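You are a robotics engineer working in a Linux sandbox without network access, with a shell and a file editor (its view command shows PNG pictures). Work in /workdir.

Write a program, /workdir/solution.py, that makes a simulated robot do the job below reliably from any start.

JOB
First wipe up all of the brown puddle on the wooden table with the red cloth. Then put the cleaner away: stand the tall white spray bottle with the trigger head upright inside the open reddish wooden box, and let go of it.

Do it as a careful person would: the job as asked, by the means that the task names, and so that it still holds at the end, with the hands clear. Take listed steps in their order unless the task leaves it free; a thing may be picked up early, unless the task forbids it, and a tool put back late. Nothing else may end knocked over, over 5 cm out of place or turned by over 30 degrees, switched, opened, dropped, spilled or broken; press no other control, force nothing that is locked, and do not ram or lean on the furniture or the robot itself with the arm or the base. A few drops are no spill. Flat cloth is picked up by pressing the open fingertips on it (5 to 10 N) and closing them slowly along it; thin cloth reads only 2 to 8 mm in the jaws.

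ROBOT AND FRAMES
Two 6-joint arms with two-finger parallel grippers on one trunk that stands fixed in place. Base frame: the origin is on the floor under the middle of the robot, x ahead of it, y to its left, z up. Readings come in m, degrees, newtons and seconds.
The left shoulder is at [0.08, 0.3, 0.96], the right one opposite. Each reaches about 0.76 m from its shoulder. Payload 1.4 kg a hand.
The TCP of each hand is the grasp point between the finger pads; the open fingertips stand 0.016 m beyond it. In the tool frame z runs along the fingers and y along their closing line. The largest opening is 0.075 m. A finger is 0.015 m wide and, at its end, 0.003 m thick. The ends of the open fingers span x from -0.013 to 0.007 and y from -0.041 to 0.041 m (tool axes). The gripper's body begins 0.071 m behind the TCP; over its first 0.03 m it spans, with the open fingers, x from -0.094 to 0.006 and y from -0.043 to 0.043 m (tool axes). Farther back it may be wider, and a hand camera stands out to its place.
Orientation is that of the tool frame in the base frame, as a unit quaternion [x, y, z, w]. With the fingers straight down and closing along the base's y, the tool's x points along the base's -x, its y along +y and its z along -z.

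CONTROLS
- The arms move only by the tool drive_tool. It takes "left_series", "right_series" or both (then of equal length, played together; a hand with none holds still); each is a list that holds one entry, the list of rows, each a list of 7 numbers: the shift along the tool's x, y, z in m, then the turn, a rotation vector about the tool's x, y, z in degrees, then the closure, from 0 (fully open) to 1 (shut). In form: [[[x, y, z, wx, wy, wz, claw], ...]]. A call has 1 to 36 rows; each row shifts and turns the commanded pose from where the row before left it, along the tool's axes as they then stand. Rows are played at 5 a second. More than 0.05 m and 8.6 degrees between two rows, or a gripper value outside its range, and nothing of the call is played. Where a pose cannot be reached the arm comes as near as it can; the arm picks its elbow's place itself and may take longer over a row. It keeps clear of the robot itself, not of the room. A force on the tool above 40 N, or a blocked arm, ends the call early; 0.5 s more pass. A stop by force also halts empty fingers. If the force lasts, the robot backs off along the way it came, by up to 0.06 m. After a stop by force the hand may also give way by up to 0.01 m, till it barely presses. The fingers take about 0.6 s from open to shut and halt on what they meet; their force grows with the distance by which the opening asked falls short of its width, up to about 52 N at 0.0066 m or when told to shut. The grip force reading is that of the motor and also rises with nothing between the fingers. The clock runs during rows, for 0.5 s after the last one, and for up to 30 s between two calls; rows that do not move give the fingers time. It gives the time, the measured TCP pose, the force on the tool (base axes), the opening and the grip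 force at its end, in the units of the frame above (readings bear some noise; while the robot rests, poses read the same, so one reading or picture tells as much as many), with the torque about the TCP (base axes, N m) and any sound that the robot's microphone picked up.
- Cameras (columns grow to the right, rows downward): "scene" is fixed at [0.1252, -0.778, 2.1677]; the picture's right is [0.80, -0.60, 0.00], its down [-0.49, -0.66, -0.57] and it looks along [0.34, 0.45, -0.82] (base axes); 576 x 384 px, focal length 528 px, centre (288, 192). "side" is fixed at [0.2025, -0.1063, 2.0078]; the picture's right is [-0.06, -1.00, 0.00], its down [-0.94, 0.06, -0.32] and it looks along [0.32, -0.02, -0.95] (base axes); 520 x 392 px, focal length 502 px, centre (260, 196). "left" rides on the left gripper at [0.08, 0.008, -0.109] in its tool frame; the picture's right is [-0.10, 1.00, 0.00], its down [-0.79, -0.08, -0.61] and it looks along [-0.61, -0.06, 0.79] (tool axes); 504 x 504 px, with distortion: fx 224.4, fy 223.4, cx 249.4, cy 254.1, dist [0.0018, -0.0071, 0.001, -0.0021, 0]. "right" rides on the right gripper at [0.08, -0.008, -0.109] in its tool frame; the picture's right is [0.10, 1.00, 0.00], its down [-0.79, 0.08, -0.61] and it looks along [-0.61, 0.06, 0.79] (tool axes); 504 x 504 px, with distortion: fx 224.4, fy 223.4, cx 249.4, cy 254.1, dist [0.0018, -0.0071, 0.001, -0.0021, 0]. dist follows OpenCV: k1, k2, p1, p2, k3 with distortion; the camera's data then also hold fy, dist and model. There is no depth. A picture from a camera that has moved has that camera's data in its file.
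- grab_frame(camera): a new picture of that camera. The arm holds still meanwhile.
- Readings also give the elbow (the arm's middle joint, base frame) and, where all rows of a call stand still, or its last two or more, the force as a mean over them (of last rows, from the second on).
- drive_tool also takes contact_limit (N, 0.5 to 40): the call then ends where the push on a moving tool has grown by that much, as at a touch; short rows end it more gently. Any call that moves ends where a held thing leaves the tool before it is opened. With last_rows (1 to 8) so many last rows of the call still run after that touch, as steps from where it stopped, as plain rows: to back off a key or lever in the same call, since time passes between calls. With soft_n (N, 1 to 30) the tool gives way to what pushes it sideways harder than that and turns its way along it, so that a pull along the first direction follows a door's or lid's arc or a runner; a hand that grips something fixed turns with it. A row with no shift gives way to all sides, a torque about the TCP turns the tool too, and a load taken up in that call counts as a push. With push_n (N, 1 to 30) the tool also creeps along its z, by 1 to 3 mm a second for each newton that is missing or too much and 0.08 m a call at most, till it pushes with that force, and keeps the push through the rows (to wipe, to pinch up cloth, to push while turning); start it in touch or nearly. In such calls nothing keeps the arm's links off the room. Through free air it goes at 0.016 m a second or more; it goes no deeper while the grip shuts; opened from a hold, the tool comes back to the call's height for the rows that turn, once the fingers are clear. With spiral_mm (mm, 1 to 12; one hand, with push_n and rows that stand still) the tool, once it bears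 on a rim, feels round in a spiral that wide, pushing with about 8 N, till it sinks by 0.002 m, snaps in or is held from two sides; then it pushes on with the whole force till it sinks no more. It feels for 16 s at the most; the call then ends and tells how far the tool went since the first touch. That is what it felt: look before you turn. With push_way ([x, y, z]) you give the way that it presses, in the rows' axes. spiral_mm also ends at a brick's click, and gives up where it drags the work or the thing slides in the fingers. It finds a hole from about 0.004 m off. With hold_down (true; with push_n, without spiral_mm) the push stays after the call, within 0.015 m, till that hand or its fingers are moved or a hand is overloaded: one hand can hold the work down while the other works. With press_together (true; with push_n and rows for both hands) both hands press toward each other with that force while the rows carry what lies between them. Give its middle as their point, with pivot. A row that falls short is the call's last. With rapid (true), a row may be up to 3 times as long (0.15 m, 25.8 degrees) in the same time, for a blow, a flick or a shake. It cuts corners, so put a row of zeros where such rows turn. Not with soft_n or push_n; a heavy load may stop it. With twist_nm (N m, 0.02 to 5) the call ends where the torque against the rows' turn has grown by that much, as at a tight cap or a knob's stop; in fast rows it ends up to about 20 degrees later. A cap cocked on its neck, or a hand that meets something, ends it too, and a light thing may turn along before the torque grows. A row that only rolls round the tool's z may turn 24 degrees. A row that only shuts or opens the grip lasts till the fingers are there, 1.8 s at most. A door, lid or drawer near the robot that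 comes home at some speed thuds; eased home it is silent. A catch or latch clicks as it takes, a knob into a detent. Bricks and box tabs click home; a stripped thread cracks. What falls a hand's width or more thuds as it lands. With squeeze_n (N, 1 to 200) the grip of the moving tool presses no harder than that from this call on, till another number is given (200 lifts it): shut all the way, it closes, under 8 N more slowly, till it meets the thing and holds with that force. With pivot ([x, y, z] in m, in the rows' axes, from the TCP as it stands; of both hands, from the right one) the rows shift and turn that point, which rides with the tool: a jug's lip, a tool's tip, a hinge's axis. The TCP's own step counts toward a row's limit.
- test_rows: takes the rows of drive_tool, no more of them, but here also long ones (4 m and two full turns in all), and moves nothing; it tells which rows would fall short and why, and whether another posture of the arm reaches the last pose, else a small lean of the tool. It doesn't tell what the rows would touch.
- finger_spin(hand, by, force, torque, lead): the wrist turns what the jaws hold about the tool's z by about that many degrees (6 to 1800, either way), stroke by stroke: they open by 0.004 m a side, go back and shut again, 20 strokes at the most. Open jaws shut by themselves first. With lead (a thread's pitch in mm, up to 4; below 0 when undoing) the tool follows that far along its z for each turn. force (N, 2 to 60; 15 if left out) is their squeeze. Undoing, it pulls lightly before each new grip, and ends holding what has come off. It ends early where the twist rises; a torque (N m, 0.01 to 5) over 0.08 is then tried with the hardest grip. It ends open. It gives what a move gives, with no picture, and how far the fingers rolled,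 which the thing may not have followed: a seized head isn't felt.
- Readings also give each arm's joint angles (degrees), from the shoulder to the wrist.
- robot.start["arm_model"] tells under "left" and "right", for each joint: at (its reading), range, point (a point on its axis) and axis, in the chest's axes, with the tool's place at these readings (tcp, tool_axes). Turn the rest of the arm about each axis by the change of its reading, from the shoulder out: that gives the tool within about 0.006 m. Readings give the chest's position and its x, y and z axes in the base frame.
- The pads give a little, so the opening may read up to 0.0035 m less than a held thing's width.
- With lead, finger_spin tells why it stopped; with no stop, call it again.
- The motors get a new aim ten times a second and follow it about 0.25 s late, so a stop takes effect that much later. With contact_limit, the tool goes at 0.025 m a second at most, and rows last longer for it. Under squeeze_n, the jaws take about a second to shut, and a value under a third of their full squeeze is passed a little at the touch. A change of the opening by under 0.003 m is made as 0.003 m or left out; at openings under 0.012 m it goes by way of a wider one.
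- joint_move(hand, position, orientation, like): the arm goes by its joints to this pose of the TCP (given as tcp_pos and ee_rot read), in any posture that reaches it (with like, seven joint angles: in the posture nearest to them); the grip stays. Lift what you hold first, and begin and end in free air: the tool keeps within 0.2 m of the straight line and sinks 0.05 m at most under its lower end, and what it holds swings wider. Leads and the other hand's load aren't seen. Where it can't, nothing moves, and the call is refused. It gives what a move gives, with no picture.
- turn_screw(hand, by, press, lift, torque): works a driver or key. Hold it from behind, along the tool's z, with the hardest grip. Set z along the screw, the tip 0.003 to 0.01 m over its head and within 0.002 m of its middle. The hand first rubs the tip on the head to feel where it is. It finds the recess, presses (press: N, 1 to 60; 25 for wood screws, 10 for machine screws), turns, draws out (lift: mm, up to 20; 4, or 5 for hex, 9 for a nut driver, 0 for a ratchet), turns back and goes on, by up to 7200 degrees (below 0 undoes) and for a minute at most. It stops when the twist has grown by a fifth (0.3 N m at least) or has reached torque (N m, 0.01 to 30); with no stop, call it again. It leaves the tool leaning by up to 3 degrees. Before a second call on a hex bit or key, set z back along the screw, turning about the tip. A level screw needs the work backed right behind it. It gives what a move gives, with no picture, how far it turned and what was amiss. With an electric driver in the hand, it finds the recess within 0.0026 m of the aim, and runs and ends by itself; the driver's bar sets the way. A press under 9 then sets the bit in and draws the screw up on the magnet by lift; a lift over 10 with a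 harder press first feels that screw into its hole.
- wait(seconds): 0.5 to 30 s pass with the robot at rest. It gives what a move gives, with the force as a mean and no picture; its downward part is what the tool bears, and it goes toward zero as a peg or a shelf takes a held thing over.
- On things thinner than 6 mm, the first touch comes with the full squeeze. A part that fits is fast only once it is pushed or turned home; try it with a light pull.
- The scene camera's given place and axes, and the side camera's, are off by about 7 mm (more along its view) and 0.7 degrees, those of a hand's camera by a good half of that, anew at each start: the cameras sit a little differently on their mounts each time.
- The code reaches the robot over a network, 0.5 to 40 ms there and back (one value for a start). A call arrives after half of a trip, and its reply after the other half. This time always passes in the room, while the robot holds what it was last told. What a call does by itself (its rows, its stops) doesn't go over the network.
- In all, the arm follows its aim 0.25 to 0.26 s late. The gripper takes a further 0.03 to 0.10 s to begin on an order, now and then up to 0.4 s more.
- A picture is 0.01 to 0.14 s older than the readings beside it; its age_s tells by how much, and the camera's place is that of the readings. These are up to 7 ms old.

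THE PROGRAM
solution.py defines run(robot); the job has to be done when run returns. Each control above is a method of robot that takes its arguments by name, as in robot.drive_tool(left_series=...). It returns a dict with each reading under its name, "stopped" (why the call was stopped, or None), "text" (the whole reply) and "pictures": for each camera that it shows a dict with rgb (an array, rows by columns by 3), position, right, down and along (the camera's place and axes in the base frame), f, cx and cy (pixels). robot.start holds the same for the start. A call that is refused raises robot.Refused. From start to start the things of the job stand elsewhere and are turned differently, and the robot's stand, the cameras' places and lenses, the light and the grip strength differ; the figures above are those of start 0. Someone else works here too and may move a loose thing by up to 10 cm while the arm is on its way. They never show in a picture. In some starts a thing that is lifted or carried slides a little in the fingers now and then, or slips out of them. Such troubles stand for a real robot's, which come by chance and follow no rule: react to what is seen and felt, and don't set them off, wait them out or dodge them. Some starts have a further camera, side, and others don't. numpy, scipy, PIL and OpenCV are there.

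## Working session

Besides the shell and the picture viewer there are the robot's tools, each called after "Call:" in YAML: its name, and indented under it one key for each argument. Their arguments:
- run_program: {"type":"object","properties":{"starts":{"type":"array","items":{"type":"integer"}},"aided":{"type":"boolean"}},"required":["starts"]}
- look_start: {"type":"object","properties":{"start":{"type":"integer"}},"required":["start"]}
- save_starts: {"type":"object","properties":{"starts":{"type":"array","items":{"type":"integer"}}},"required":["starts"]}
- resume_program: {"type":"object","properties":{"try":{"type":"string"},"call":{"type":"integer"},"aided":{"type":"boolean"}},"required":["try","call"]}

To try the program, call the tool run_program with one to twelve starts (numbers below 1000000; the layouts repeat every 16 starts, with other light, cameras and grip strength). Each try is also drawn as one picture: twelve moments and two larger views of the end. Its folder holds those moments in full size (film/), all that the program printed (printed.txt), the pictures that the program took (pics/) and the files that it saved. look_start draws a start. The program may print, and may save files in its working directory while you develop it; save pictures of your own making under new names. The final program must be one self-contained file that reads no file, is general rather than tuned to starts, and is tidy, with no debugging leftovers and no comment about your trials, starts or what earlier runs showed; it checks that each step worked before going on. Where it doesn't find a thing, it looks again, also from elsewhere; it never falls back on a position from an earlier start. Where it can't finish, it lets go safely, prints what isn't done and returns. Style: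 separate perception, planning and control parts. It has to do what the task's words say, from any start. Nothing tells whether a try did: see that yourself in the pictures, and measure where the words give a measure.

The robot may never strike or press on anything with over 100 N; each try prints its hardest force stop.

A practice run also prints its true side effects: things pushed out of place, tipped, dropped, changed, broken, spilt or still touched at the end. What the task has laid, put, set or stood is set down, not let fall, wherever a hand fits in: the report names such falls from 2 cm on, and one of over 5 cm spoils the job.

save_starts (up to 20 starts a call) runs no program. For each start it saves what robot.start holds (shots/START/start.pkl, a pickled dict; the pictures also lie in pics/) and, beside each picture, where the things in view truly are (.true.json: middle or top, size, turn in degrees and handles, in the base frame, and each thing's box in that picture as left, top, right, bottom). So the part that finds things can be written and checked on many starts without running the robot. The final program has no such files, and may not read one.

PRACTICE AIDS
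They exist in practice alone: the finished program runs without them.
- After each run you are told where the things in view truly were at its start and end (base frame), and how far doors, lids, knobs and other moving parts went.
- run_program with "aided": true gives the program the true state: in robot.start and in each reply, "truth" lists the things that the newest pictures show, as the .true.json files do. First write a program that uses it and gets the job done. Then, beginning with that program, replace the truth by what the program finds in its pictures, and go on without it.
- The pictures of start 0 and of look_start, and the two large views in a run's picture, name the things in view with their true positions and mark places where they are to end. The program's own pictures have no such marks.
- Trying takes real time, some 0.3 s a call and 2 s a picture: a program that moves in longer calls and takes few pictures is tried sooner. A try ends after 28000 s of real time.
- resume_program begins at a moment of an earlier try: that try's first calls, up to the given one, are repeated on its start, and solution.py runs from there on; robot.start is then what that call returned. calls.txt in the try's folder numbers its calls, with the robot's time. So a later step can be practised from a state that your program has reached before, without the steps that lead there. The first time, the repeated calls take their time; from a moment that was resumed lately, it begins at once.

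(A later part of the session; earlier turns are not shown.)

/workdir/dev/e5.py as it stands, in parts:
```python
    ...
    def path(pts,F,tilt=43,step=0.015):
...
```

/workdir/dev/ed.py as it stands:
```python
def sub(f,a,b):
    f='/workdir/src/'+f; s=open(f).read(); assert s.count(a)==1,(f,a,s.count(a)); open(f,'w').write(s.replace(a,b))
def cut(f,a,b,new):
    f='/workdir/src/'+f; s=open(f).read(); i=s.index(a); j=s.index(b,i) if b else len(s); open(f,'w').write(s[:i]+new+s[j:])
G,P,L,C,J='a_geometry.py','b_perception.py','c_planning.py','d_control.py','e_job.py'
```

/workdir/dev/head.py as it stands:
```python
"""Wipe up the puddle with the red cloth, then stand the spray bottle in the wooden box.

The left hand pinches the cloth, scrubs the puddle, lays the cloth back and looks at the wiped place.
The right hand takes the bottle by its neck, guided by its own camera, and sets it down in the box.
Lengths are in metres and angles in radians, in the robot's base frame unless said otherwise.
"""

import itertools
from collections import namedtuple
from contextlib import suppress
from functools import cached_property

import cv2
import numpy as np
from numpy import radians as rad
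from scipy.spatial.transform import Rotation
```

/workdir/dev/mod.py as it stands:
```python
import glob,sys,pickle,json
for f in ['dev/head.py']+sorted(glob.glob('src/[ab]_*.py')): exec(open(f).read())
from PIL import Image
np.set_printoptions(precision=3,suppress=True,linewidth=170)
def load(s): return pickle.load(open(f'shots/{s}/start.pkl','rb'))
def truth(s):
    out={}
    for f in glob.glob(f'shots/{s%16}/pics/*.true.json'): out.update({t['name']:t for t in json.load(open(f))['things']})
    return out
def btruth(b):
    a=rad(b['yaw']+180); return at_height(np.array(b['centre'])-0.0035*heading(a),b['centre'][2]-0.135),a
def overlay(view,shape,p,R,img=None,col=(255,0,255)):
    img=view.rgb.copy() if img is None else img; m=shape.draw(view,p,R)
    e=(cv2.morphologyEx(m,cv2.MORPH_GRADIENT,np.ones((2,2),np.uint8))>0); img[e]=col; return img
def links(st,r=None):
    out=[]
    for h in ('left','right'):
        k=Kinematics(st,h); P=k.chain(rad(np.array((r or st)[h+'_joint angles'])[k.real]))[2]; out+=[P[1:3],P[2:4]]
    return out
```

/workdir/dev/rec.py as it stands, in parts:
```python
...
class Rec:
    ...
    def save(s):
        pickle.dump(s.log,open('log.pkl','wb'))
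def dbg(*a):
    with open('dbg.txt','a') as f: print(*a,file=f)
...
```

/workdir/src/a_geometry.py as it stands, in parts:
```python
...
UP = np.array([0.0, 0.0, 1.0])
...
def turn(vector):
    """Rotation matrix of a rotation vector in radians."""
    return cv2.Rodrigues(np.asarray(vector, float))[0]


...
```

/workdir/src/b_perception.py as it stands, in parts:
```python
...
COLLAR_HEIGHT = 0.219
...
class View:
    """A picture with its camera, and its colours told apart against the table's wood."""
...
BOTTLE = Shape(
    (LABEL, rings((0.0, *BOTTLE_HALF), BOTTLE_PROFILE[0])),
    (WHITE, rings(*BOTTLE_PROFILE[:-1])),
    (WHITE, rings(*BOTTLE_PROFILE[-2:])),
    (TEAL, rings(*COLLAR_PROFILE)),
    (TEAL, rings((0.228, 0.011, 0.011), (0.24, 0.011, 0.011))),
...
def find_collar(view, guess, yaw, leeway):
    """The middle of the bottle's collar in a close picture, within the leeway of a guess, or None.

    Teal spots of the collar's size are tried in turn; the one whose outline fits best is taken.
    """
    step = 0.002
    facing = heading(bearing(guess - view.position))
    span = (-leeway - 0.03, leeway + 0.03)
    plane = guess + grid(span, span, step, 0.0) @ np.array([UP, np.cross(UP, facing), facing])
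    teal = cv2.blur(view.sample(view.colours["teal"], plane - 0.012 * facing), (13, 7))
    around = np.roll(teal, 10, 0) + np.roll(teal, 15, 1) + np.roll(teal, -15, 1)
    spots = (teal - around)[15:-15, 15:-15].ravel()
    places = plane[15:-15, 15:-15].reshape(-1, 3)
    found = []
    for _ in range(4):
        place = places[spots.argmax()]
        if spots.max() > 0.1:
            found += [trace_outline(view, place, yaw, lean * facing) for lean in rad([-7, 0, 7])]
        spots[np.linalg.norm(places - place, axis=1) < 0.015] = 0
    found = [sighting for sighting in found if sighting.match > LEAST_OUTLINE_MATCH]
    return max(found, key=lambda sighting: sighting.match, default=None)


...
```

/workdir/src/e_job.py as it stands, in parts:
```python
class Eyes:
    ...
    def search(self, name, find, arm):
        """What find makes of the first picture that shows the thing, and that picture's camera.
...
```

Call:
run_program:
  starts: [56,57,58,59,60,61,62,63,64,65,66,67]
  aided: true

```text
start 56: the program ran to its end; ended at 201 s after 112 calls; force stops 0; side effects: none; picture: runs/036_start56/film.png
truly, at the start (base frame, m): solvent cloth middle [0.683, 0.058, 0.881], its own corners [[0.573, 0.129, 0.881], [0.574, -0.01, 0.881], [0.79, -0.008, 0.881], [0.789, 0.13, 0.881]], 100% lying open; spray bottle middle [0.757, -0.224, 1.015], turned 136.0 degrees; cherry box middle [0.747, -0.459, 0.915], turned 127.0 degrees; spray bottle trigger middle [0.783, -0.249, 1.105], turned to -0.0 degrees (shut 0.0, open 20.0)
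truly, at the end (base frame, m): solvent cloth middle [0.646, 0.063, 0.888], its own corners [[0.574, 0.058, 0.881], [0.619, 0.034, 0.881], [0.745, 0.104, 0.881], [0.626, 0.162, 0.881]], 53% lying open; spray bottle middle [0.756, -0.461, 1.025], turned 146.0 degrees; cherry box middle [0.747, -0.459, 0.915], turned 127.0 degrees
truly, parts that move: spray bottle trigger turns from 0 (shut) to 20 (open) degrees: -0 at the start, -0 to -0 on the way, -0 at the end; inflator pressure dial turns from 0 (shut) to 180 (open) degrees: 0 at the start, 0 to 0 on the way, 0 at the end
Setback in standing the bottle in the box: stopped (right hand): the held thing left the tool; the commanded pose is now the measured one.
The job is done.

start 57: the program ran to its end; ended at 167 s after 86 calls; force stops 0; side effects: none; picture: runs/036_start57/film.png
truly, at the start (base frame, m): solvent cloth middle [0.683, 0.058, 0.881], its own corners [[0.573, 0.129, 0.881], [0.574, -0.01, 0.881], [0.79, -0.008, 0.881], [0.789, 0.13, 0.881]], 100% lying open; spray bottle middle [0.527, -0.159, 1.015], turned -124.0 degrees; cherry box middle [0.669, -0.413, 0.915], turned -4.0 degrees; spray bottle trigger middle [0.548, -0.129, 1.105], turned to -0.0 degrees (shut 0.0, open 20.0)
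truly, at the end (base frame, m): solvent cloth middle [0.644, 0.065, 0.886], its own corners [[0.584, 0.071, 0.881], [0.602, 0.025, 0.881], [0.686, 0.138, 0.882], [0.695, 0.107, 0.881]], 47% lying open; spray bottle middle [0.677, -0.415, 1.025], turned -139.0 degrees; cherry box middle [0.669, -0.413, 0.915], turned -4.0 degrees; spray bottle trigger middle [0.705, -0.391, 1.115], turned to -0.0 degrees (shut 0.0, open 20.0)
truly, parts that move: spray bottle trigger turns from 0 (shut) to 20 (open) degrees: -0 at the start, -0 to -0 on the way, -0 at the end; inflator pressure dial turns from 0 (shut) to 180 (open) degrees: 0 at the start, 0 to 0 on the way, 0 at the end; inflator switch turns from 0 (shut) to 50 (open) degrees: -0 at the start, -0 to -0 on the way, -0 at the end
The job is done.

start 58: the program ran to its end; ended at 162 s after 90 calls; force stops 0; side effects: none; picture: runs/036_start58/film.png
truly, at the start (base frame, m): solvent cloth middle [0.683, 0.058, 0.881], its own corners [[0.573, 0.129, 0.881], [0.574, -0.01, 0.881], [0.79, -0.008, 0.881], [0.789, 0.13, 0.881]], 100% lying open; spray bottle middle [0.535, -0.099, 1.015], turned 169.0 degrees; cherry box middle [0.749, -0.402, 0.915], turned 68.0 degrees; spray bottle trigger middle [0.571, -0.107, 1.105], turned to -0.0 degrees (shut 0.0, open 20.0)
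truly, at the end (base frame, m): solvent cloth middle [0.661, 0.069, 0.89], its own corners [[0.577, 0.054, 0.881], [0.617, 0.093, 0.881], [0.67, 0.065, 0.881], [0.702, 0.135, 0.881]], 31% lying open; spray bottle middle [0.748, -0.391, 1.025], turned 145.0 degrees; cherry box middle [0.749, -0.402, 0.915], turned 68.0 degrees
truly, parts that move: spray bottle trigger turns from 0 (shut) to 20 (open) degrees: -0 at the start, -0 to -0 on the way, -0 at the end; inflator pressure dial turns from 0 (shut) to 180 (open) degrees: 0 at the start, 0 to 0 on the way, 0 at the end; inflator switch turns from 0 (shut) to 50 (open) degrees: -0 at the start, -0 to -0 on the way, -0 at the end
The job is done.

start 59: the program ran to its end; ended at 163 s after 87 calls; force stops 0; side effects: none; picture: runs/036_start59/film.png
truly, at the start (base frame, m): solvent cloth middle [0.683, 0.058, 0.881], its own corners [[0.573, 0.129, 0.881], [0.574, -0.01, 0.881], [0.79, -0.008, 0.881], [0.789, 0.13, 0.881]], 100% lying open; spray bottle middle [0.636, -0.116, 1.015], turned -51.0 degrees; cherry box middle [0.609, -0.44, 0.915], turned 29.0 degrees; spray bottle trigger middle [0.613, -0.088, 1.105], turned to -0.0 degrees (shut 0.0, open 20.0)
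truly, at the end (base frame, m): solvent cloth middle [0.64, 0.076, 0.887], its own corners [[0.581, 0.064, 0.881], [0.615, 0.044, 0.881], [0.671, 0.158, 0.881], [0.612, 0.17, 0.881]], 47% lying open; spray bottle middle [0.604, -0.433, 1.025], turned -80.0 degrees; cherry box middle [0.609, -0.44, 0.915], turned 29.0 degrees; spray bottle trigger middle [0.597, -0.397, 1.115], turned to -0.0 degrees (shut 0.0, open 20.0)
truly, parts that move: spray bottle trigger turns from 0 (shut) to 20 (open) degrees: -0 at the start, -0 to -0 on the way, -0 at the end; inflator pressure dial turns from 0 (shut) to 180 (open) degrees: 0 at the start, 0 to 0 on the way, 0 at the end
The job is done.

start 60: the program ran to its end; ended at 163 s after 91 calls; force stops 0; side effects: none; picture: runs/036_start60/film.png
truly, at the start (base frame, m): solvent cloth middle [0.683, 0.058, 0.881], its own corners [[0.573, 0.129, 0.881], [0.574, -0.01, 0.881], [0.79, -0.008, 0.881], [0.789, 0.13, 0.881]], 100% lying open; spray bottle middle [0.648, -0.187, 1.015], turned 48.0 degrees; cherry box middle [0.689, -0.443, 0.915], turned 28.0 degrees; spray bottle trigger middle [0.624, -0.214, 1.105], turned to -0.0 degrees (shut 0.0, open 20.0)
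truly, at the end (base frame, m): solvent cloth middle [0.636, 0.066, 0.889], its own corners [[0.572, 0.058, 0.883], [0.612, 0.03, 0.881], [0.675, 0.101, 0.881], [0.606, 0.145, 0.881]], 39% lying open; spray bottle middle [0.689, -0.449, 1.025], turned -45.0 degrees; cherry box middle [0.689, -0.443, 0.915], turned 28.0 degrees; spray bottle trigger middle [0.664, -0.423, 1.115], turned to -0.0 degrees (shut 0.0, open 20.0)
truly, parts that move: spray bottle trigger turns from 0 (shut) to 20 (open) degrees: -0 at the start, -0 to -0 on the way, -0 at the end; inflator pressure dial turns from 0 (shut) to 180 (open) degrees: 0 at the start, 0 to 0 on the way, 0 at the end
The job is done.

start 61: the program ran to its end; ended at 232 s after 111 calls; force stops 0; side effects: spray cleaner tipped; spray cleaner was dropped, not set down; spray bottle was let fall 11 cm into its place; picture: runs/036_start61/film.png
truly, at the start (base frame, m): solvent cloth middle [0.683, 0.058, 0.881], its own corners [[0.573, 0.129, 0.881], [0.574, -0.01, 0.881], [0.79, -0.008, 0.881], [0.789, 0.13, 0.881]], 100% lying open; spray bottle middle [0.721, -0.207, 1.015], turned 172.0 degrees; cherry box middle [0.738, -0.47, 0.915], turned 4.0 degrees; spray bottle trigger middle [0.758, -0.212, 1.105], turned to -0.0 degrees (shut 0.0, open 20.0)
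truly, at the end (base frame, m): solvent cloth middle [0.649, 0.088, 0.888], its own corners [[0.606, 0.099, 0.881], [0.603, 0.067, 0.893], [0.738, 0.116, 0.881], [0.612, 0.093, 0.881]], 33% lying open; spray bottle middle [0.846, -0.127, 0.908], turned 102.0 degrees; cherry box middle [0.738, -0.47, 0.915], turned 4.0 degrees
truly, parts that move: spray bottle trigger turns from 0 (shut) to 20 (open) degrees: -0 at the start, -0 to -0 on the way, -0 at the end; inflator pressure dial turns from 0 (shut) to 180 (open) degrees: 0 at the start, 0 to 0 on the way, 0 at the end
Setback in standing the bottle in the box: the bottle is no longer where it was seen.
Setback in standing the bottle in the box: the bottle's neck isn't firmly in the fingers.
Setback in standing the bottle in the box: the bottle is no longer where it was seen.
Setback in standing the bottle in the box: the bottle is no longer where it was seen.
Setback in standing the bottle in the box: the bottle is no longer where it was seen.
Setback in standing the bottle in the box: the bottle is no longer where it was seen.
Setback in standing the bottle in the box: the bottle is no longer where it was seen.
Setback in standing the bottle in the box: the bottle is no longer where it was seen.
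Not done: standing the bottle in the box.

start 62: the program ran to its end; ended at 172 s after 93 calls; force stops 0; side effects: none; picture: runs/036_start62/film.png
truly, at the start (base frame, m): solvent cloth middle [0.683, 0.058, 0.881], its own corners [[0.573, 0.129, 0.881], [0.574, -0.01, 0.881], [0.79, -0.008, 0.881], [0.789, 0.13, 0.881]], 100% lying open; spray bottle middle [0.574, -0.104, 1.015], turned -17.0 degrees; cherry box middle [0.557, -0.463, 0.915], turned 4.0 degrees; spray bottle trigger middle [0.539, -0.093, 1.105], turned to -0.0 degrees (shut 0.0, open 20.0)
truly, at the end (base frame, m): solvent cloth middle [0.646, 0.097, 0.886], its own corners [[0.59, 0.061, 0.883], [0.594, 0.103, 0.881], [0.694, 0.184, 0.881], [0.634, 0.166, 0.881]], 39% lying open; spray bottle middle [0.545, -0.484, 1.025], turned -60.0 degrees; cherry box middle [0.557, -0.463, 0.915], turned 4.0 degrees; spray bottle trigger middle [0.526, -0.452, 1.115], turned to -0.0 degrees (shut 0.0, open 20.0)
truly, parts that move: spray bottle trigger turns from 0 (shut) to 20 (open) degrees: -0 at the start, -0 to -0 on the way, -0 at the end; inflator pressure dial turns from 0 (shut) to 180 (open) degrees: 0 at the start, 0 to 0 on the way, 0 at the end
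The job is done.

start 63: the program ran to its end; ended at 160 s after 85 calls; force stops 0; side effects: none; picture: runs/036_start63/film.png
truly, at the start (base frame, m): solvent cloth middle [0.683, 0.058, 0.881], its own corners [[0.573, 0.129, 0.881], [0.574, -0.01, 0.881], [0.79, -0.008, 0.881], [0.789, 0.13, 0.881]], 100% lying open; spray bottle middle [0.623, -0.262, 1.015], turned 76.0 degrees; cherry box middle [0.679, -0.51, 0.915], turned -101.0 degrees; spray bottle trigger middle [0.615, -0.298, 1.105], turned to -0.0 degrees (shut 0.0, open 20.0)
truly, at the end (base frame, m): solvent cloth middle [0.643, 0.081, 0.891], its own corners [[0.587, 0.07, 0.889], [0.624, 0.075, 0.884], [0.689, 0.155, 0.881], [0.613, 0.145, 0.881]], 34% lying open; spray bottle middle [0.682, -0.518, 1.025], turned 32.0 degrees; cherry box middle [0.679, -0.51, 0.915], turned -101.0 degrees; spray bottle trigger middle [0.652, -0.538, 1.115], turned to -0.0 degrees (shut 0.0, open 20.0)
truly, parts that move: spray bottle trigger turns from 0 (shut) to 20 (open) degrees: -0 at the start, -0 to -0 on the way, -0 at the end; inflator pressure dial turns from 0 (shut) to 180 (open) degrees: 0 at the start, 0 to 0 on the way, 0 at the end; inflator switch turns from 0 (shut) to 50 (open) degrees: -0 at the start, -0 to -0 on the way, -0 at the end
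The job is done.

start 64: the program ran to its end; ended at 166 s after 89 calls; force stops 0; side effects: none; picture: runs/036_start64/film.png
truly, at the start (base frame, m): solvent cloth middle [0.683, 0.008, 0.881], its own corners [[0.573, 0.079, 0.881], [0.574, -0.06, 0.881], [0.79, -0.058, 0.881], [0.789, 0.08, 0.881]], 100% lying open; spray bottle middle [0.527, -0.082, 1.015], turned -26.0 degrees; cherry box middle [0.596, -0.454, 0.915], turned -89.0 degrees; spray bottle trigger middle [0.494, -0.066, 1.105], turned to -0.0 degrees (shut 0.0, open 20.0)
truly, at the end (base frame, m): solvent cloth middle [0.648, 0.051, 0.886], its own corners [[0.574, 0.049, 0.882], [0.631, 0.079, 0.886], [0.63, 0.057, 0.881], [0.737, 0.082, 0.881]], 35% lying open; spray bottle middle [0.58, -0.459, 1.025], turned -61.0 degrees; cherry box middle [0.596, -0.454, 0.915], turned -89.0 degrees; spray bottle trigger middle [0.563, -0.427, 1.115], turned to -0.0 degrees (shut 0.0, open 20.0)
truly, parts that move: spray bottle trigger turns from 0 (shut) to 20 (open) degrees: -0 at the start, -0 to -0 on the way, -0 at the end; inflator pressure dial turns from 0 (shut) to 180 (open) degrees: 0 at the start, 0 to 0 on the way, 0 at the end
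The job is done.

start 65: the program ran to its end; ended at 166 s after 84 calls; force stops 0; side effects: none; picture: runs/036_start65/film.png
truly, at the start (base frame, m): solvent cloth middle [0.683, 0.258, 0.881], its own corners [[0.573, 0.329, 0.881], [0.574, 0.19, 0.881], [0.79, 0.192, 0.881], [0.789, 0.33, 0.881]], 100% lying open; spray bottle middle [0.668, 0.03, 1.015], turned 25.0 degrees; cherry box middle [0.752, -0.25, 0.915], turned 168.0 degrees; spray bottle trigger middle [0.635, 0.014, 1.105], turned to -0.0 degrees (shut 0.0, open 20.0)
truly, at the end (base frame, m): solvent cloth middle [0.686, 0.23, 0.89], its own corners [[0.641, 0.284, 0.881], [0.638, 0.243, 0.881], [0.754, 0.234, 0.881], [0.718, 0.294, 0.882]], 39% lying open; spray bottle middle [0.754, -0.245, 1.025], turned 0.0 degrees; cherry box middle [0.752, -0.25, 0.915], turned 168.0 degrees; spray bottle trigger middle [0.717, -0.245, 1.115], turned to -0.0 degrees (shut 0.0, open 20.0)
truly, parts that move: spray bottle trigger turns from 0 (shut) to 20 (open) degrees: -0 at the start, -0 to -0 on the way, -0 at the end; inflator pressure dial turns from 0 (shut) to 180 (open) degrees: 0 at the start, 0 to 0 on the way, 0 at the end; inflator switch turns from 0 (shut) to 50 (open) degrees: -0 at the start, -0 to -0 on the way, -0 at the end
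The job is done.

start 66: the program ran to its end; ended at 164 s after 88 calls; force stops 0; side effects: none; picture: runs/036_start66/film.png
truly, at the start (base frame, m): solvent cloth middle [0.683, 0.008, 0.881], its own corners [[0.573, 0.079, 0.881], [0.574, -0.06, 0.881], [0.79, -0.058, 0.881], [0.789, 0.08, 0.881]], 100% lying open; spray bottle middle [0.559, -0.228, 1.015], turned 114.0 degrees; cherry box middle [0.712, -0.525, 0.915], turned 40.0 degrees; spray bottle trigger middle [0.574, -0.262, 1.105], turned to -0.0 degrees (shut 0.0, open 20.0)
truly, at the end (base frame, m): solvent cloth middle [0.645, 0.049, 0.891], its own corners [[0.585, 0.029, 0.882], [0.612, 0.066, 0.882], [0.676, 0.055, 0.881], [0.645, 0.134, 0.881]], 34% lying open; spray bottle middle [0.708, -0.532, 1.025], turned 107.0 degrees; cherry box middle [0.712, -0.525, 0.915], turned 40.0 degrees
truly, parts that move: spray bottle trigger turns from 0 (shut) to 20 (open) degrees: -0 at the start, -0 to -0 on the way, -0 at the end; inflator pressure dial turns from 0 (shut) to 180 (open) degrees: 0 at the start, 0 to 0 on the way, 0 at the end
The job is done.

start 67: the program ran to its end; ended at 187 s after 96 calls; force stops 0; side effects: none; picture: runs/036_start67/film.png
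truly, at the start (base frame, m): solvent cloth middle [0.683, 0.258, 0.881], its own corners [[0.573, 0.329, 0.881], [0.574, 0.19, 0.881], [0.79, 0.192, 0.881], [0.789, 0.33, 0.881]], 100% lying open; spray bottle middle [0.622, 0.054, 1.015], turned 44.0 degrees; cherry box middle [0.751, -0.255, 0.915], turned 172.0 degrees; spray bottle trigger middle [0.596, 0.029, 1.105], turned to -0.0 degrees (shut 0.0, open 20.0)
truly, at the end (base frame, m): solvent cloth middle [0.668, 0.246, 0.888], its own corners [[0.6, 0.275, 0.882], [0.651, 0.28, 0.881], [0.649, 0.235, 0.883], [0.7, 0.288, 0.881]], 28% lying open; spray bottle middle [0.754, -0.262, 1.025], turned 20.0 degrees; cherry box middle [0.751, -0.255, 0.915], turned 172.0 degrees; spray bottle trigger middle [0.72, -0.274, 1.115], turned to -0.0 degrees (shut 0.0, open 20.0)
truly, parts that move: spray bottle trigger turns from 0 (shut) to 20 (open) degrees: -0 at the start, -0 to -0 on the way, -0 at the end; inflator pressure dial turns from 0 (shut) to 180 (open) degrees: 0 at the start, 0 to 0 on the way, 0 at the end
Setback in standing the bottle in the box: the bottle is no longer where it was seen.
The job is done.
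```

```bash
cd /workdir && grep -B4 -A75 -m1 choose_approach runs/036_start61/dbg.txt | cut -c1-190 | sed 's/|solv[^|]*tNone//; s/|cher.*//'; echo; grep -B4 -A22 -m1 choose_approach runs/036_start67/dbg.txt | cut -c1-190 | sed 's/|solv[^|]*tNone//; s/|cher.*//'
```

```text
#33 t=95.2 dr1 [ 0.312 -0.3    1.02 ] az0 ti20 Fz -0.4 w 0.075 0 |spra [0.721, -0.207, 1.015] y172.0 t0 
#34 look scene  |spra [0.721, -0.207, 1.015] y172.0 t0 
    fit bottle [ 0.728 -0.189  0.88 ] yaw -5 m 0.76 [0. 0.]
    fit box [ 0.743 -0.453  0.88 ] yaw -177 m 0.95 [0. 0.]
    choose_approach ('psi', 11, 'noz', -25, 0.075)
#35 t=97.2 dr4 [ 0.312 -0.3    1.02 ] az0 ti20 Fz 1.0 w 0.075 0 |spra [0.721, -0.207, 1.015] y172.0 t0 
#36 t=100.2 dr12 [ 0.564 -0.251  1.098] az20 ti90 Fz 2.3 w 0.075 0 |spra [0.721, -0.207, 1.015] y172.0 t0 
#37 look right  |spra [0.721, -0.207, 1.015] y172.0 t0 
    find_collar None
#38 t=102.9 dr10 [ 0.564 -0.251  1.098] az20 ti90 Fz 1.3 w 0.075 0 |spra [0.721, -0.207, 1.015] y172.0 t0 
#39 t=106.7 dr16 [ 0.454 -0.292  1.103] az20 ti91 Fz 1.3 w 0.075 0 |spra [0.721, -0.207, 1.015] y172.0 t0 
#40 t=109.7 dr12 [ 0.309 -0.3    1.019] az1 ti20 Fz -3.3 w 0.075 0 |spra [0.721, -0.207, 1.015] y172.0 t0 
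#41 look scene  |spra [0.721, -0.207, 1.015] y172.0 t0 
    fit bottle [ 0.728 -0.189  0.88 ] yaw -5 m 0.76 [0. 0.]
    fit box [ 0.743 -0.453  0.88 ] yaw -177 m 0.94 [0. 0.]
    choose_approach ('psi', 11, 'noz', -25, 0.075)
#42 t=111.7 dr4 [ 0.309 -0.3    1.019] az1 ti20 Fz -2.8 w 0.075 0 |spra [0.721, -0.207, 1.015] y172.0 t0 
#43 t=114.6 dr12 [ 0.564 -0.249  1.098] az21 ti90 Fz -0.5 w 0.075 0 |spra [0.721, -0.207, 1.015] y172.0 t0 
#44 look right  |spra [0.721, -0.207, 1.015] y172.0 t0 
    find_collar [ 0.695 -0.227  1.056] yaw -13 m 0.68 [ 0.008 -0.034]
#45 t=116.5 dr6 [ 0.605 -0.258  1.026] az20 ti89 Fz -0.6 w 0.075 0 |spra [0.721, -0.207, 1.015] y172.0 t0 
#46 look right  |spra [0.721, -0.207, 1.015] y172.0 t0 
    find_collar [ 0.726 -0.216  1.06 ] yaw -13 m 0.86 [0.078 0.012]
#47 t=119.5 dr11 [ 0.681 -0.233  1.036] az21 ti90 Fz 0.6 w 0.075 0 |spra [0.721, -0.207, 1.015] y172.0 t0 
#48 look right  |spra [0.721, -0.207, 1.015] y172.0 t0 
    find_collar [ 0.726 -0.211  1.065] yaw -11 m 0.83 [0.089 0.028]
#49 t=121.7 dr7 [ 0.728 -0.211  1.042] az21 ti91 Fz -0.8 w 0.075 0 |spra [0.721, -0.207, 1.015] y172.0 t0 
#50 t=124.1 dr7 [ 0.728 -0.21   1.044] az21 ti90 Fz 0.3 w 0.031 58 |spra [0.722, -0.209, 1.015] y172.0 t1 
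#51 look scene  |spra [0.722, -0.209, 1.015] y172.0 t1 
    fit box [ 0.743 -0.453  0.88 ] yaw -177 m 0.95 [0. 0.]
    fit bottle [ 0.726 -0.19   0.88 ] yaw -6 m 0.18 [0. 0.]
    choose_spot (array([ 0.741, -0.475,  0.859]), -39, 'room 0.054')
#52 t=125.7 jr0 [ 0.728 -0.21   1.044] az21 ti90 Fz -1.4 w 0.031 58 |spra [0.722, -0.209, 1.015] y172.0 t1 
#53 t=126.4 jr0 [ 0.729 -0.21   1.045] az21 ti90 Fz -2.2 w 0.0307 57 |spra [0.722, -0.209, 1.015] y172.0 t1 
#54 t=127.1 jr0 [ 0.729 -0.211  1.045] az21 ti91 Fz -3.5 w 0.0307 58 |spra [0.723, -0.209, 1.015] y172.0 t1 
#55 t=127.8 jr0 [ 0.729 -0.212  1.046] az21 ti91 Fz -4.3 w 0.0307 58 |spra [0.723, -0.209, 1.015] y172.0 t1 
#56 t=128.5 jr0 [ 0.729 -0.21   1.046] az21 ti91 Fz -4.2 w 0.0307 58 |spra [0.723, -0.209, 1.015] y172.0 t1 
#57 t=129.3 jr0 [ 0.729 -0.211  1.047] az21 ti91 Fz -6.8 w 0.0307 58 |spra [0.723, -0.209, 1.015] y172.0 t1 
#58 t=130.0 jr0 [ 0.729 -0.211  1.047] az21 ti91 Fz -5.9 w 0.0307 58 |spra [0.723, -0.209, 1.015] y172.0 t1 
#59 t=130.7 jr0 [ 0.729 -0.211  1.048] az21 ti91 Fz -8.7 w 0.0307 58 |spra [0.723, -0.208, 1.015] y172.0 t1 
#60 t=131.4 jr0 [ 0.73  -0.211  1.048] az21 ti90 Fz -6.3 w 0.0307 58 |spra [0.723, -0.208, 1.016] y172.0 t1 
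#61 t=132.2 jr0 [ 0.732 -0.211  1.054] az21 ti90 Fz -10.0 w 0.0307 58 |spra [0.725, -0.208, 1.02] y172.0 t2 
#62 t=132.9 jr0 [ 0.733 -0.211  1.059] az21 ti89 Fz -11.5 w 0.0307 58 |spra [0.726, -0.208, 1.025] y172.0 t2 
#63 t=133.7 jr0 [ 0.733 -0.211  1.071] az21 ti89 Fz -11.7 w 0.0307 57 |spra [0.726, -0.208, 1.037] y172.0 t2 
#64 t=134.4 jr0 [ 0.734 -0.211  1.081] az21 ti89 Fz -11.5 w 0.0307 58 |spra [0.726, -0.208, 1.048] y172.0 t2 
#65 t=135.1 jr0 [ 0.734 -0.211  1.096] az21 ti90 Fz -9.5 w 0.0333 0 |spra [0.719, -0.205, 1.04] y175.0 t11 
#66 t=137.1 wr0 [ 0.72  -0.211  1.215] az22 ti107 Fz -1.6 w 0.0 44 |spra [0.846, -0.127, 0.908] y102.0 t90 
#67 t=139.7 dr9 [ 0.72  -0.211  1.216] az21 ti107 Fz -0.6 w 0.075 0 |spra [0.846, -0.127, 0.908] y102.0 t90 
#68 t=144.4 dr21 [ 0.623 -0.25   1.214] az20 ti90 Fz 0.9 w 0.075 0 |spra [0.846, -0.127, 0.908] y102.0 t90 
#69 t=147.6 dr13 [ 0.315 -0.298  1.022] az1 ti21 Fz 2.2 w 0.075 0 |spra [0.846, -0.127, 0.908] y102.0 t90 
#70 look scene  |spra [0.846, -0.127, 0.908] y102.0 t90 
    fit bottle [ 0.746 -0.162  0.88 ] yaw -114 m 0.23 [0. 0.]
    fit box [ 0.743 -0.453  0.88 ] yaw -177 m 0.95 [0. 0.]
    choose_approach ('psi', -24, 'noz', -102, 0.05)
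#71 t=149.8 dr4 [ 0.315 -0.298  1.022] az2 ti21 Fz 0.6 w 0.05 0 |spra [0.846, -0.127, 0.908] y102.0 t90 
#72 t=152.8 dr12 [ 0.573 -0.128  1.092] az-12 ti89 Fz -0.6 w 0.05 0 |spra [0.846, -0.127, 0.908] y102.0 t90 
#73 look right  |spra [0.846, -0.127, 0.908] y102.0 t90 
    find_collar None
#74 t=155.3 dr10 [ 0.574 -0.127  1.093] az-12 ti89 Fz -1.2 w 0.05 0 |spra [0.846, -0.127, 0.908] y102.0 t90 
#75 t=159.1 dr16 [ 0.46  -0.098  1.09 ] az-12 ti90 Fz 0.9 w 0.05 0 |spra [0.846, -0.127, 0.908] y102.0 t90 
#76 t=162.0 dr12 [ 0.311 -0.3    1.019] az-1 ti20 Fz -4.7 w 0.05 0 |spra [0.846, -0.127, 0.908] y102.0 t90 
#77 look scene  |spra [0.846, -0.127, 0.908] y102.0 t90 
    fit bottle [ 0.746 -0.162  0.88 ] yaw -114 m 0.23 [0. 0.]
    fit box [ 0.743 -0.453  0.88 ] yaw -177 m 0.95 [0. 0.]
    choose_approach ('psi', -24, 'noz', -102, 0.05)
#78 t=163.9 dr4 [ 0.311 -0.3    1.019] az-1 ti20 Fz -2.2 w 0.05 0 |spra [0.846, -0.127, 0.908] y102.0 t90 
#79 t=166.8 dr12 [ 0.57  -0.128  1.092] az-12 ti89 Fz -1.7 w 0.05 0 |spra [0.846, -0.127, 0.908] y102.0 t90 
#80 look right  |spra [0.846, -0.127, 0.908] y102.0 t90 
    find_collar None
#81 t=169.4 dr10 [ 0.571 -0.128  1.092] az-12 ti89 Fz -0.8 w 0.05 0 |spra [0.846, -0.127, 0.908] y102.0 t90 
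#82 t=173.1 dr16 [ 0.46  -0.099  1.09 ] az-12 ti89 Fz 0.8 w 0.05 0 |spra [0.846, -0.127, 0.908] y102.0 t90 
#83 t=176.1 dr12 [ 0.307 -0.301  1.018] az-1 ti20 Fz -3.5 w 0.05 0 |spra [0.846, -0.127, 0.908] y102.0 t90 
#84 look scene  |spra [0.846, -0.127, 0.908] y102.0 t90 
    fit bottle [ 0.743 -0.162  0.88 ] yaw -113 m 0.21 [0. 0.]
    fit box [ 0.743 -0.453  0.88 ] yaw -177 m 0.94 [0. 0.]
    choose_approach ('psi', -26, 'noz', -98, 0.05)
#85 t=177.9 dr4 [ 0.307 -0.301  1.018] az-2 ti20 Fz -2.8 w 0.05 0 |spra [0.846, -0.127, 0.908] y102.0 t90 
#86 t=180.8 dr12 [ 0.574 -0.119  1.093] az-15 ti89 Fz -0.8 w 0.05 0 |spra [0.846, -0.127, 0.908] y102.0 t90 
#87 look right  |spra [0.846, -0.127, 0.908] y102.0 t90 
    find_collar None

#34 t=111.0 dr1 [ 0.312 -0.3    1.02 ] az0 ti20 Fz 0.4 w 0.0749 0 |spra [0.622, 0.054, 1.015] y44.0 t0 
#35 look scene  |spra [0.622, 0.054, 1.015] y44.0 t0 
    fit bottle [0.596 0.07  0.88 ] yaw -141 m 0.92 [0. 0.]
    fit box [ 0.731 -0.245  0.88 ] yaw -8 m 0.96 [0. 0.]
    choose_approach ('psi', 4, 'noz', -180, 0.075)
#36 t=112.9 dr4 [ 0.312 -0.3    1.02 ] az0 ti20 Fz 0.2 w 0.0749 0 |spra [0.622, 0.054, 1.015] y44.0 t0 
#37 t=115.9 dr12 [ 0.46  -0.043  1.099] az38 ti90 Fz 3.2 w 0.0749 0 |spra [0.622, 0.054, 1.015] y44.0 t0 
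#38 look right  |spra [0.622, 0.054, 1.015] y44.0 t0 
    find_collar None
#39 t=118.7 dr10 [ 0.46  -0.043  1.099] az38 ti90 Fz 0.8 w 0.0749 0 |spra [0.622, 0.054, 1.015] y44.0 t0 
#40 t=122.5 dr16 [ 0.368 -0.114  1.104] az39 ti91 Fz 1.2 w 0.0749 0 |spra [0.622, 0.054, 1.015] y44.0 t0 
#41 t=125.5 dr12 [ 0.309 -0.299  1.019] az-1 ti20 Fz -1.5 w 0.0749 0 |spra [0.622, 0.054, 1.015] y44.0 t0 
#42 look scene  |spra [0.622, 0.054, 1.015] y44.0 t0 
    fit bottle [0.596 0.07  0.88 ] yaw -141 m 0.92 [0. 0.]
    fit box [ 0.731 -0.245  0.88 ] yaw -8 m 0.96 [0. 0.]
    choose_approach ('psi', 4, 'noz', -180, 0.075)
#43 t=127.4 dr4 [ 0.309 -0.299  1.019] az-1 ti20 Fz -2.3 w 0.0749 0 |spra [0.622, 0.054, 1.015] y44.0 t0 
#44 t=130.4 dr12 [ 0.461 -0.043  1.1  ] az39 ti90 Fz 2.5 w 0.0749 0 |spra [0.622, 0.054, 1.015] y44.0 t0 
#45 look right  |spra [0.622, 0.054, 1.015] y44.0 t0 
    find_collar [0.617 0.041 1.04 ] yaw -136 m 0.70 [ 0.075 -0.017]
#46 t=133.0 dr9 [ 0.539 -0.019  1.01 ] az39 ti89 Fz 1.5 w 0.0749 0 |spra [0.622, 0.054, 1.015] y44.0 t0 
#47 look right  |spra [0.622, 0.054, 1.015] y44.0 t0 
    find_collar [0.634 0.042 1.045] yaw -139 m 0.86 [ 0.096 -0.01 ]
#48 t=135.6 dr9 [0.596 0.012 1.022] az39 ti91 Fz 0.4 w 0.0749 0 |spra [0.622, 0.054, 1.015] y44.0 t0 
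#49 look right  |spra [0.622, 0.054, 1.015] y44.0 t0 
    find_collar [0.635 0.046 1.054] yaw -141 m 0.88 [ 0.104 -0.008]
#50 t=137.8 dr7 [0.637 0.046 1.031] az39 ti91 Fz 0.4 w 0.0749 0 |spra [0.622, 0.054, 1.015] y44.0 t0 
```

View /workdir/runs/036_start61/film.png

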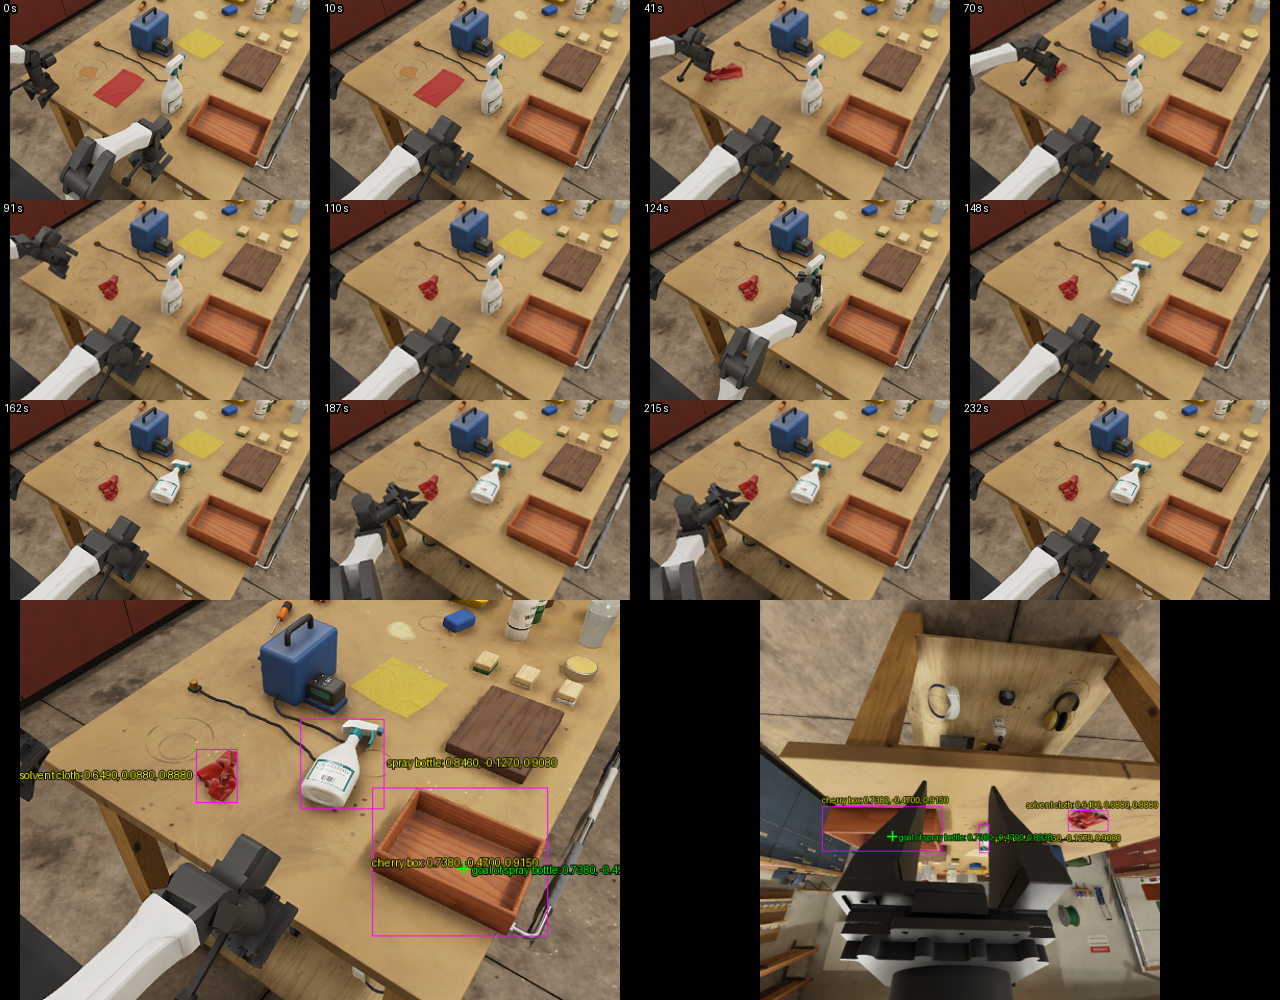

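```bash
cd /workdir && python - <<'E'
import sys; sys.path.insert(0,'dev')
from mod import *
ims=[]
for s,i,g,yaw in ((61,37,[0.728,-0.189,1.099],-5),(67,38,[0.596,0.07,1.099],-141)):
    log=pickle.load(open(f'runs/036_start{s}/log.pkl','rb'))
    v=View(log[i][2]['pictures']['right']); im=v.rgb.copy(); g=np.array(g)
    import mod; mod.LEAST_OUTLINE_MATCH=0
    f=find_collar(v,g,rad(yaw),0.07); print(f)
    f2=find_collar(v,g,rad(yaw),0.11); print(f2)
    overlay(v,BOTTLE,g-COLLAR_HEIGHT*UP,turn(rad(yaw)*UP),im,(255,255,0))
    ax=np.cross(UP,f.axis); R=turn(ax)@turn(f.yaw*UP)
    overlay(v,BOTTLE,f.position-COLLAR_HEIGHT*f.axis,R,im)
    ims.append(cv2.resize(im[::-1,::-1][150:504,90:410],None,fx=2,fy=2,interpolation=cv2.INTER_CUBIC))
Image.fromarray(np.hstack(ims)).save('v/z.png')
E
grep -h -A6 choose_approach runs/03[236]*/dbg.txt | grep find_collar | awk '{print}' | sed 's/.* m \([0-9.]*\).*/\1/' | sort | tr '\n' ' '
```

```text
Sighting(position=array([ 0.695, -0.227,  1.056]), yaw=np.float64(-0.24106221983945292), match=0.6577858315834341, axis=array([ 0.004, -0.034,  0.999]))
Sighting(position=array([ 0.695, -0.227,  1.056]), yaw=np.float64(-0.24106221983945292), match=0.6577858315834341, axis=array([ 0.004, -0.034,  0.999]))
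Sighting(position=array([0.618, 0.042, 1.04 ]), yaw=np.float64(-2.3562309420903635), match=0.679780761614841, axis=array([ 0.061, -0.014,  0.998]))
Sighting(position=array([0.618, 0.042, 1.04 ]), yaw=np.float64(-2.356230942090364), match=0.679780761614841, axis=array([ 0.061, -0.014,  0.998]))
    find_collar None     find_collar None     find_collar None     find_collar None     find_collar None     find_collar None     find_collar None     find_collar None 0.68 0.70 0.78 0.79 0.80 0.80 0.80 0.81 0.81 0.81 0.82 0.82 0.82 0.83 0.83 0.84 0.84 0.84 0.84 0.85 0.85 0.85 0.85 0.85 0.85 0.86 0.86 0.86 0.87 0.87 0.88 0.88 0.88 0.88 0.89 0.89 0.90 0.91 0.91 
```

View /workdir/v/z.png

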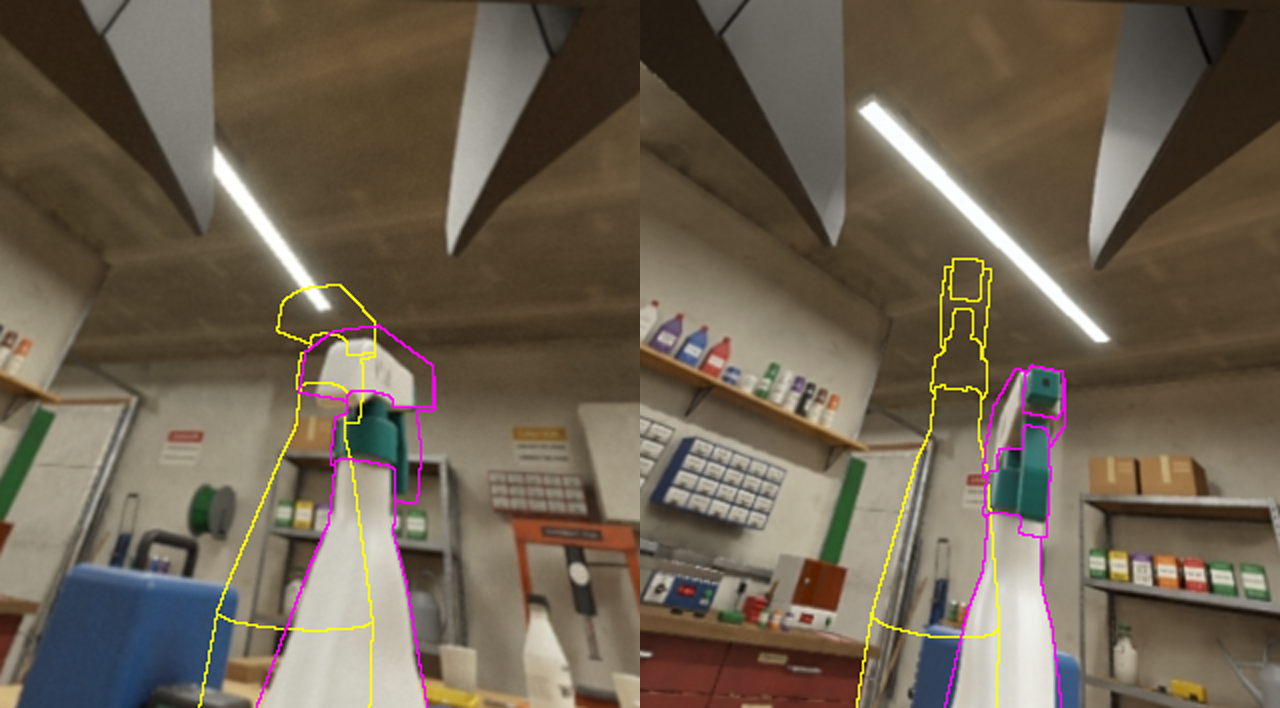

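```bash
cd /workdir && python - <<'E'
exec(open('dev/ed.py').read())
sub(P,'''            found += [trace_outline(view, place, yaw, lean * facing) for lean in rad([-7, 0, 7])]
''','''            found += [trace_outline(view, place, yaw, roll * facing + pitch * np.cross(UP, facing))
                      for roll, pitch in itertools.product(rad([-6, 0, 6]), repeat=2)]
''')
sub(P,'''    Teal spots of the collar's size are tried in turn; the one whose outline fits best is taken.
''','''    Teal spots of the collar's size are tried in turn; the one whose outline fits best is taken.
    The hand's true turn differs from its reading, so the bottle may seem to lean either way.
''')
sub(P,'''    around = np.roll(teal, 10, 0) + np.roll(teal, 15, 1) + np.roll(teal, -15, 1)
    spots = (teal - around)''','''    beside = np.roll(teal, 10, 0) + np.roll(teal, 15, 1) + np.roll(teal, -15, 1)
    spots = (teal - beside)''')
E
cat > dev/tcollar.py <<'E'
exec(open('dev/mod.py').read())
import re,time
from multiprocessing import Pool
cv2.setNumThreads(1)
LEAST_OUTLINE_MATCH=0
_tr=trace_outline
def trace_outline(*a):
    r=_tr(*a); ALL.append(r); return r
def one(d):
    global ALL
    log=pickle.load(open(d+'/log.pkl','rb')); out=[]; L=open(d+'/dbg.txt').read().split('\n'); g=None
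    for j,l in enumerate(L):
        m=re.search(r'fit bottle \[(.*?)\] yaw (\S+)',l)
        if m: b=np.array(m[1].split(),float)+COLLAR_HEIGHT*UP; yaw=rad(float(m[2]))
        if 'choose_approach' in l: g=b; st=0
        if 'find_collar' in l:
            i=int(L[j-1].split()[0][1:]); v=View(log[i][2]['pictures']['right']); ALL=[]; t=time.time()
            f=find_collar(v,g,yaw,(0.07,0.03,0.02)[st]); t=time.time()-t
            up=[t_['tilt']<10 for t_ in log[i][2]['truth'] if t_['name']=='spray bottle']
            m=re.search(r'find_collar \[(.*?)\] yaw \S+ m (\S+)',l)
            old=np.array(m[1].split(),float) if m else np.full(3,np.nan)
            false=max([0]+[a.match for a in ALL if not all(up) or np.linalg.norm(np.cross(a.position-f.position,(f.position-v.position)/np.linalg.norm(f.position-v.position)))>0.025])
            out.append((d,i,st,all(up),[f.match if f else 0,float(m[2]) if m else np.nan,false,*((f.position-old) if f else np.zeros(3)),t]))
            if m: g=old; st+=1
    return out
if __name__=='__main__':
    D=sorted(sum((glob.glob(f'runs/{a}_start*') for a in sys.argv[1:]),[]))
    R=sum(Pool(2).map(one,D),[])
    for st in range(3):
        A=np.array([r[4] for r in R if r[2]==st and r[3]]); print(st,len(A)); print(np.nanpercentile(A,[0,10,50,90,100],axis=0))
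    for r in R:
        if not r[3] or r[4][0]<0.78 or r[4][2]>0.6 or np.isnan(r[4][1]): print(r[:4],np.array(r[4]))
E
time python dev/tcollar.py 028 032 033 036
```

```text
0 49
[[ 0.683  0.68   0.    -0.006 -0.005 -0.002  0.366]
 [ 0.782  0.786  0.262 -0.003 -0.003 -0.     0.404]
 [ 0.849  0.84   0.432 -0.001 -0.     0.     0.754]
 [ 0.898  0.89   0.644  0.002  0.001  0.001  0.824]
 [ 0.925  0.91   0.797  0.004  0.003  0.002  0.883]]
1 47
[[ 0.823  0.77   0.    -0.003 -0.004 -0.001  0.185]
 [ 0.856  0.836  0.    -0.002 -0.002 -0.     0.203]
 [ 0.891  0.88   0.296 -0.001 -0.     0.     0.39 ]
 [ 0.916  0.91   0.406  0.     0.     0.001  0.581]
 [ 0.934  0.94   0.729  0.001  0.001  0.002  0.615]]
2 47
[[ 0.822  0.81   0.    -0.004 -0.003 -0.001  0.192]
 [ 0.837  0.82   0.    -0.001 -0.001 -0.     0.193]
 [ 0.878  0.86   0.    -0.    -0.     0.     0.379]
 [ 0.904  0.9    0.326  0.     0.     0.001  0.588]
 [ 0.918  0.92   0.443  0.001  0.001  0.002  0.787]]
('runs/028_start17', 7, 0, True) [ 0.859  0.85   0.721 -0.003 -0.001  0.     0.775]
('runs/028_start28', 7, 0, True) [ 0.845  0.84   0.642 -0.002 -0.003  0.001  0.736]
('runs/028_start30', 7, 0, True) [ 0.708  0.71   0.553  0.002 -0.    -0.001  0.76 ]
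('runs/032_start38', 35, 0, True) [ 0.851  0.85   0.644  0.    -0.    -0.     0.793]
('runs/033_start44', 38, 0, True) [ 0.9    0.88   0.654 -0.002 -0.003  0.     0.748]
('runs/033_start49', 37, 0, True) [ 0.839  0.83   0.725 -0.003 -0.001  0.     0.794]
('runs/033_start54', 38, 0, True) [ 0.845  0.85   0.797  0.    -0.    -0.     0.612]
('runs/033_start55', 39, 1, True) [ 0.9    0.85   0.622 -0.002 -0.001  0.     0.553]
('runs/036_start60', 37, 0, True) [ 0.863  0.85   0.608 -0.001 -0.002  0.001  0.622]
('runs/036_start61', 37, 0, True) [0.705   nan 0.479   nan   nan   nan 0.593]
('runs/036_start61', 44, 0, True) [0.725 0.68  0.479 0.004 0.001 0.002 0.59 ]
('runs/036_start61', 73, 0, False) [0.      nan 0.    0.    0.    0.    0.007]
('runs/036_start61', 80, 0, False) [0.      nan 0.    0.    0.    0.    0.008]
('runs/036_start61', 87, 0, False) [0.      nan 0.    0.    0.    0.    0.006]
('runs/036_start61', 94, 0, False) [0.      nan 0.    0.    0.    0.    0.007]
('runs/036_start61', 101, 0, False) [0.      nan 0.    0.    0.    0.    0.009]
('runs/036_start61', 108, 0, False) [0.      nan 0.    0.    0.    0.    0.007]
('runs/036_start67', 38, 0, True) [0.683   nan 0.612   nan   nan   nan 0.796]
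('runs/036_start67', 45, 0, True) [ 0.711  0.7    0.647  0.002  0.001 -0.002  0.754]
('runs/036_start67', 47, 1, True) [0.872 0.86  0.729 0.001 0.001 0.001 0.603]
real	0m40.085s
user	1m11.688s
sys	0m1.741s
```

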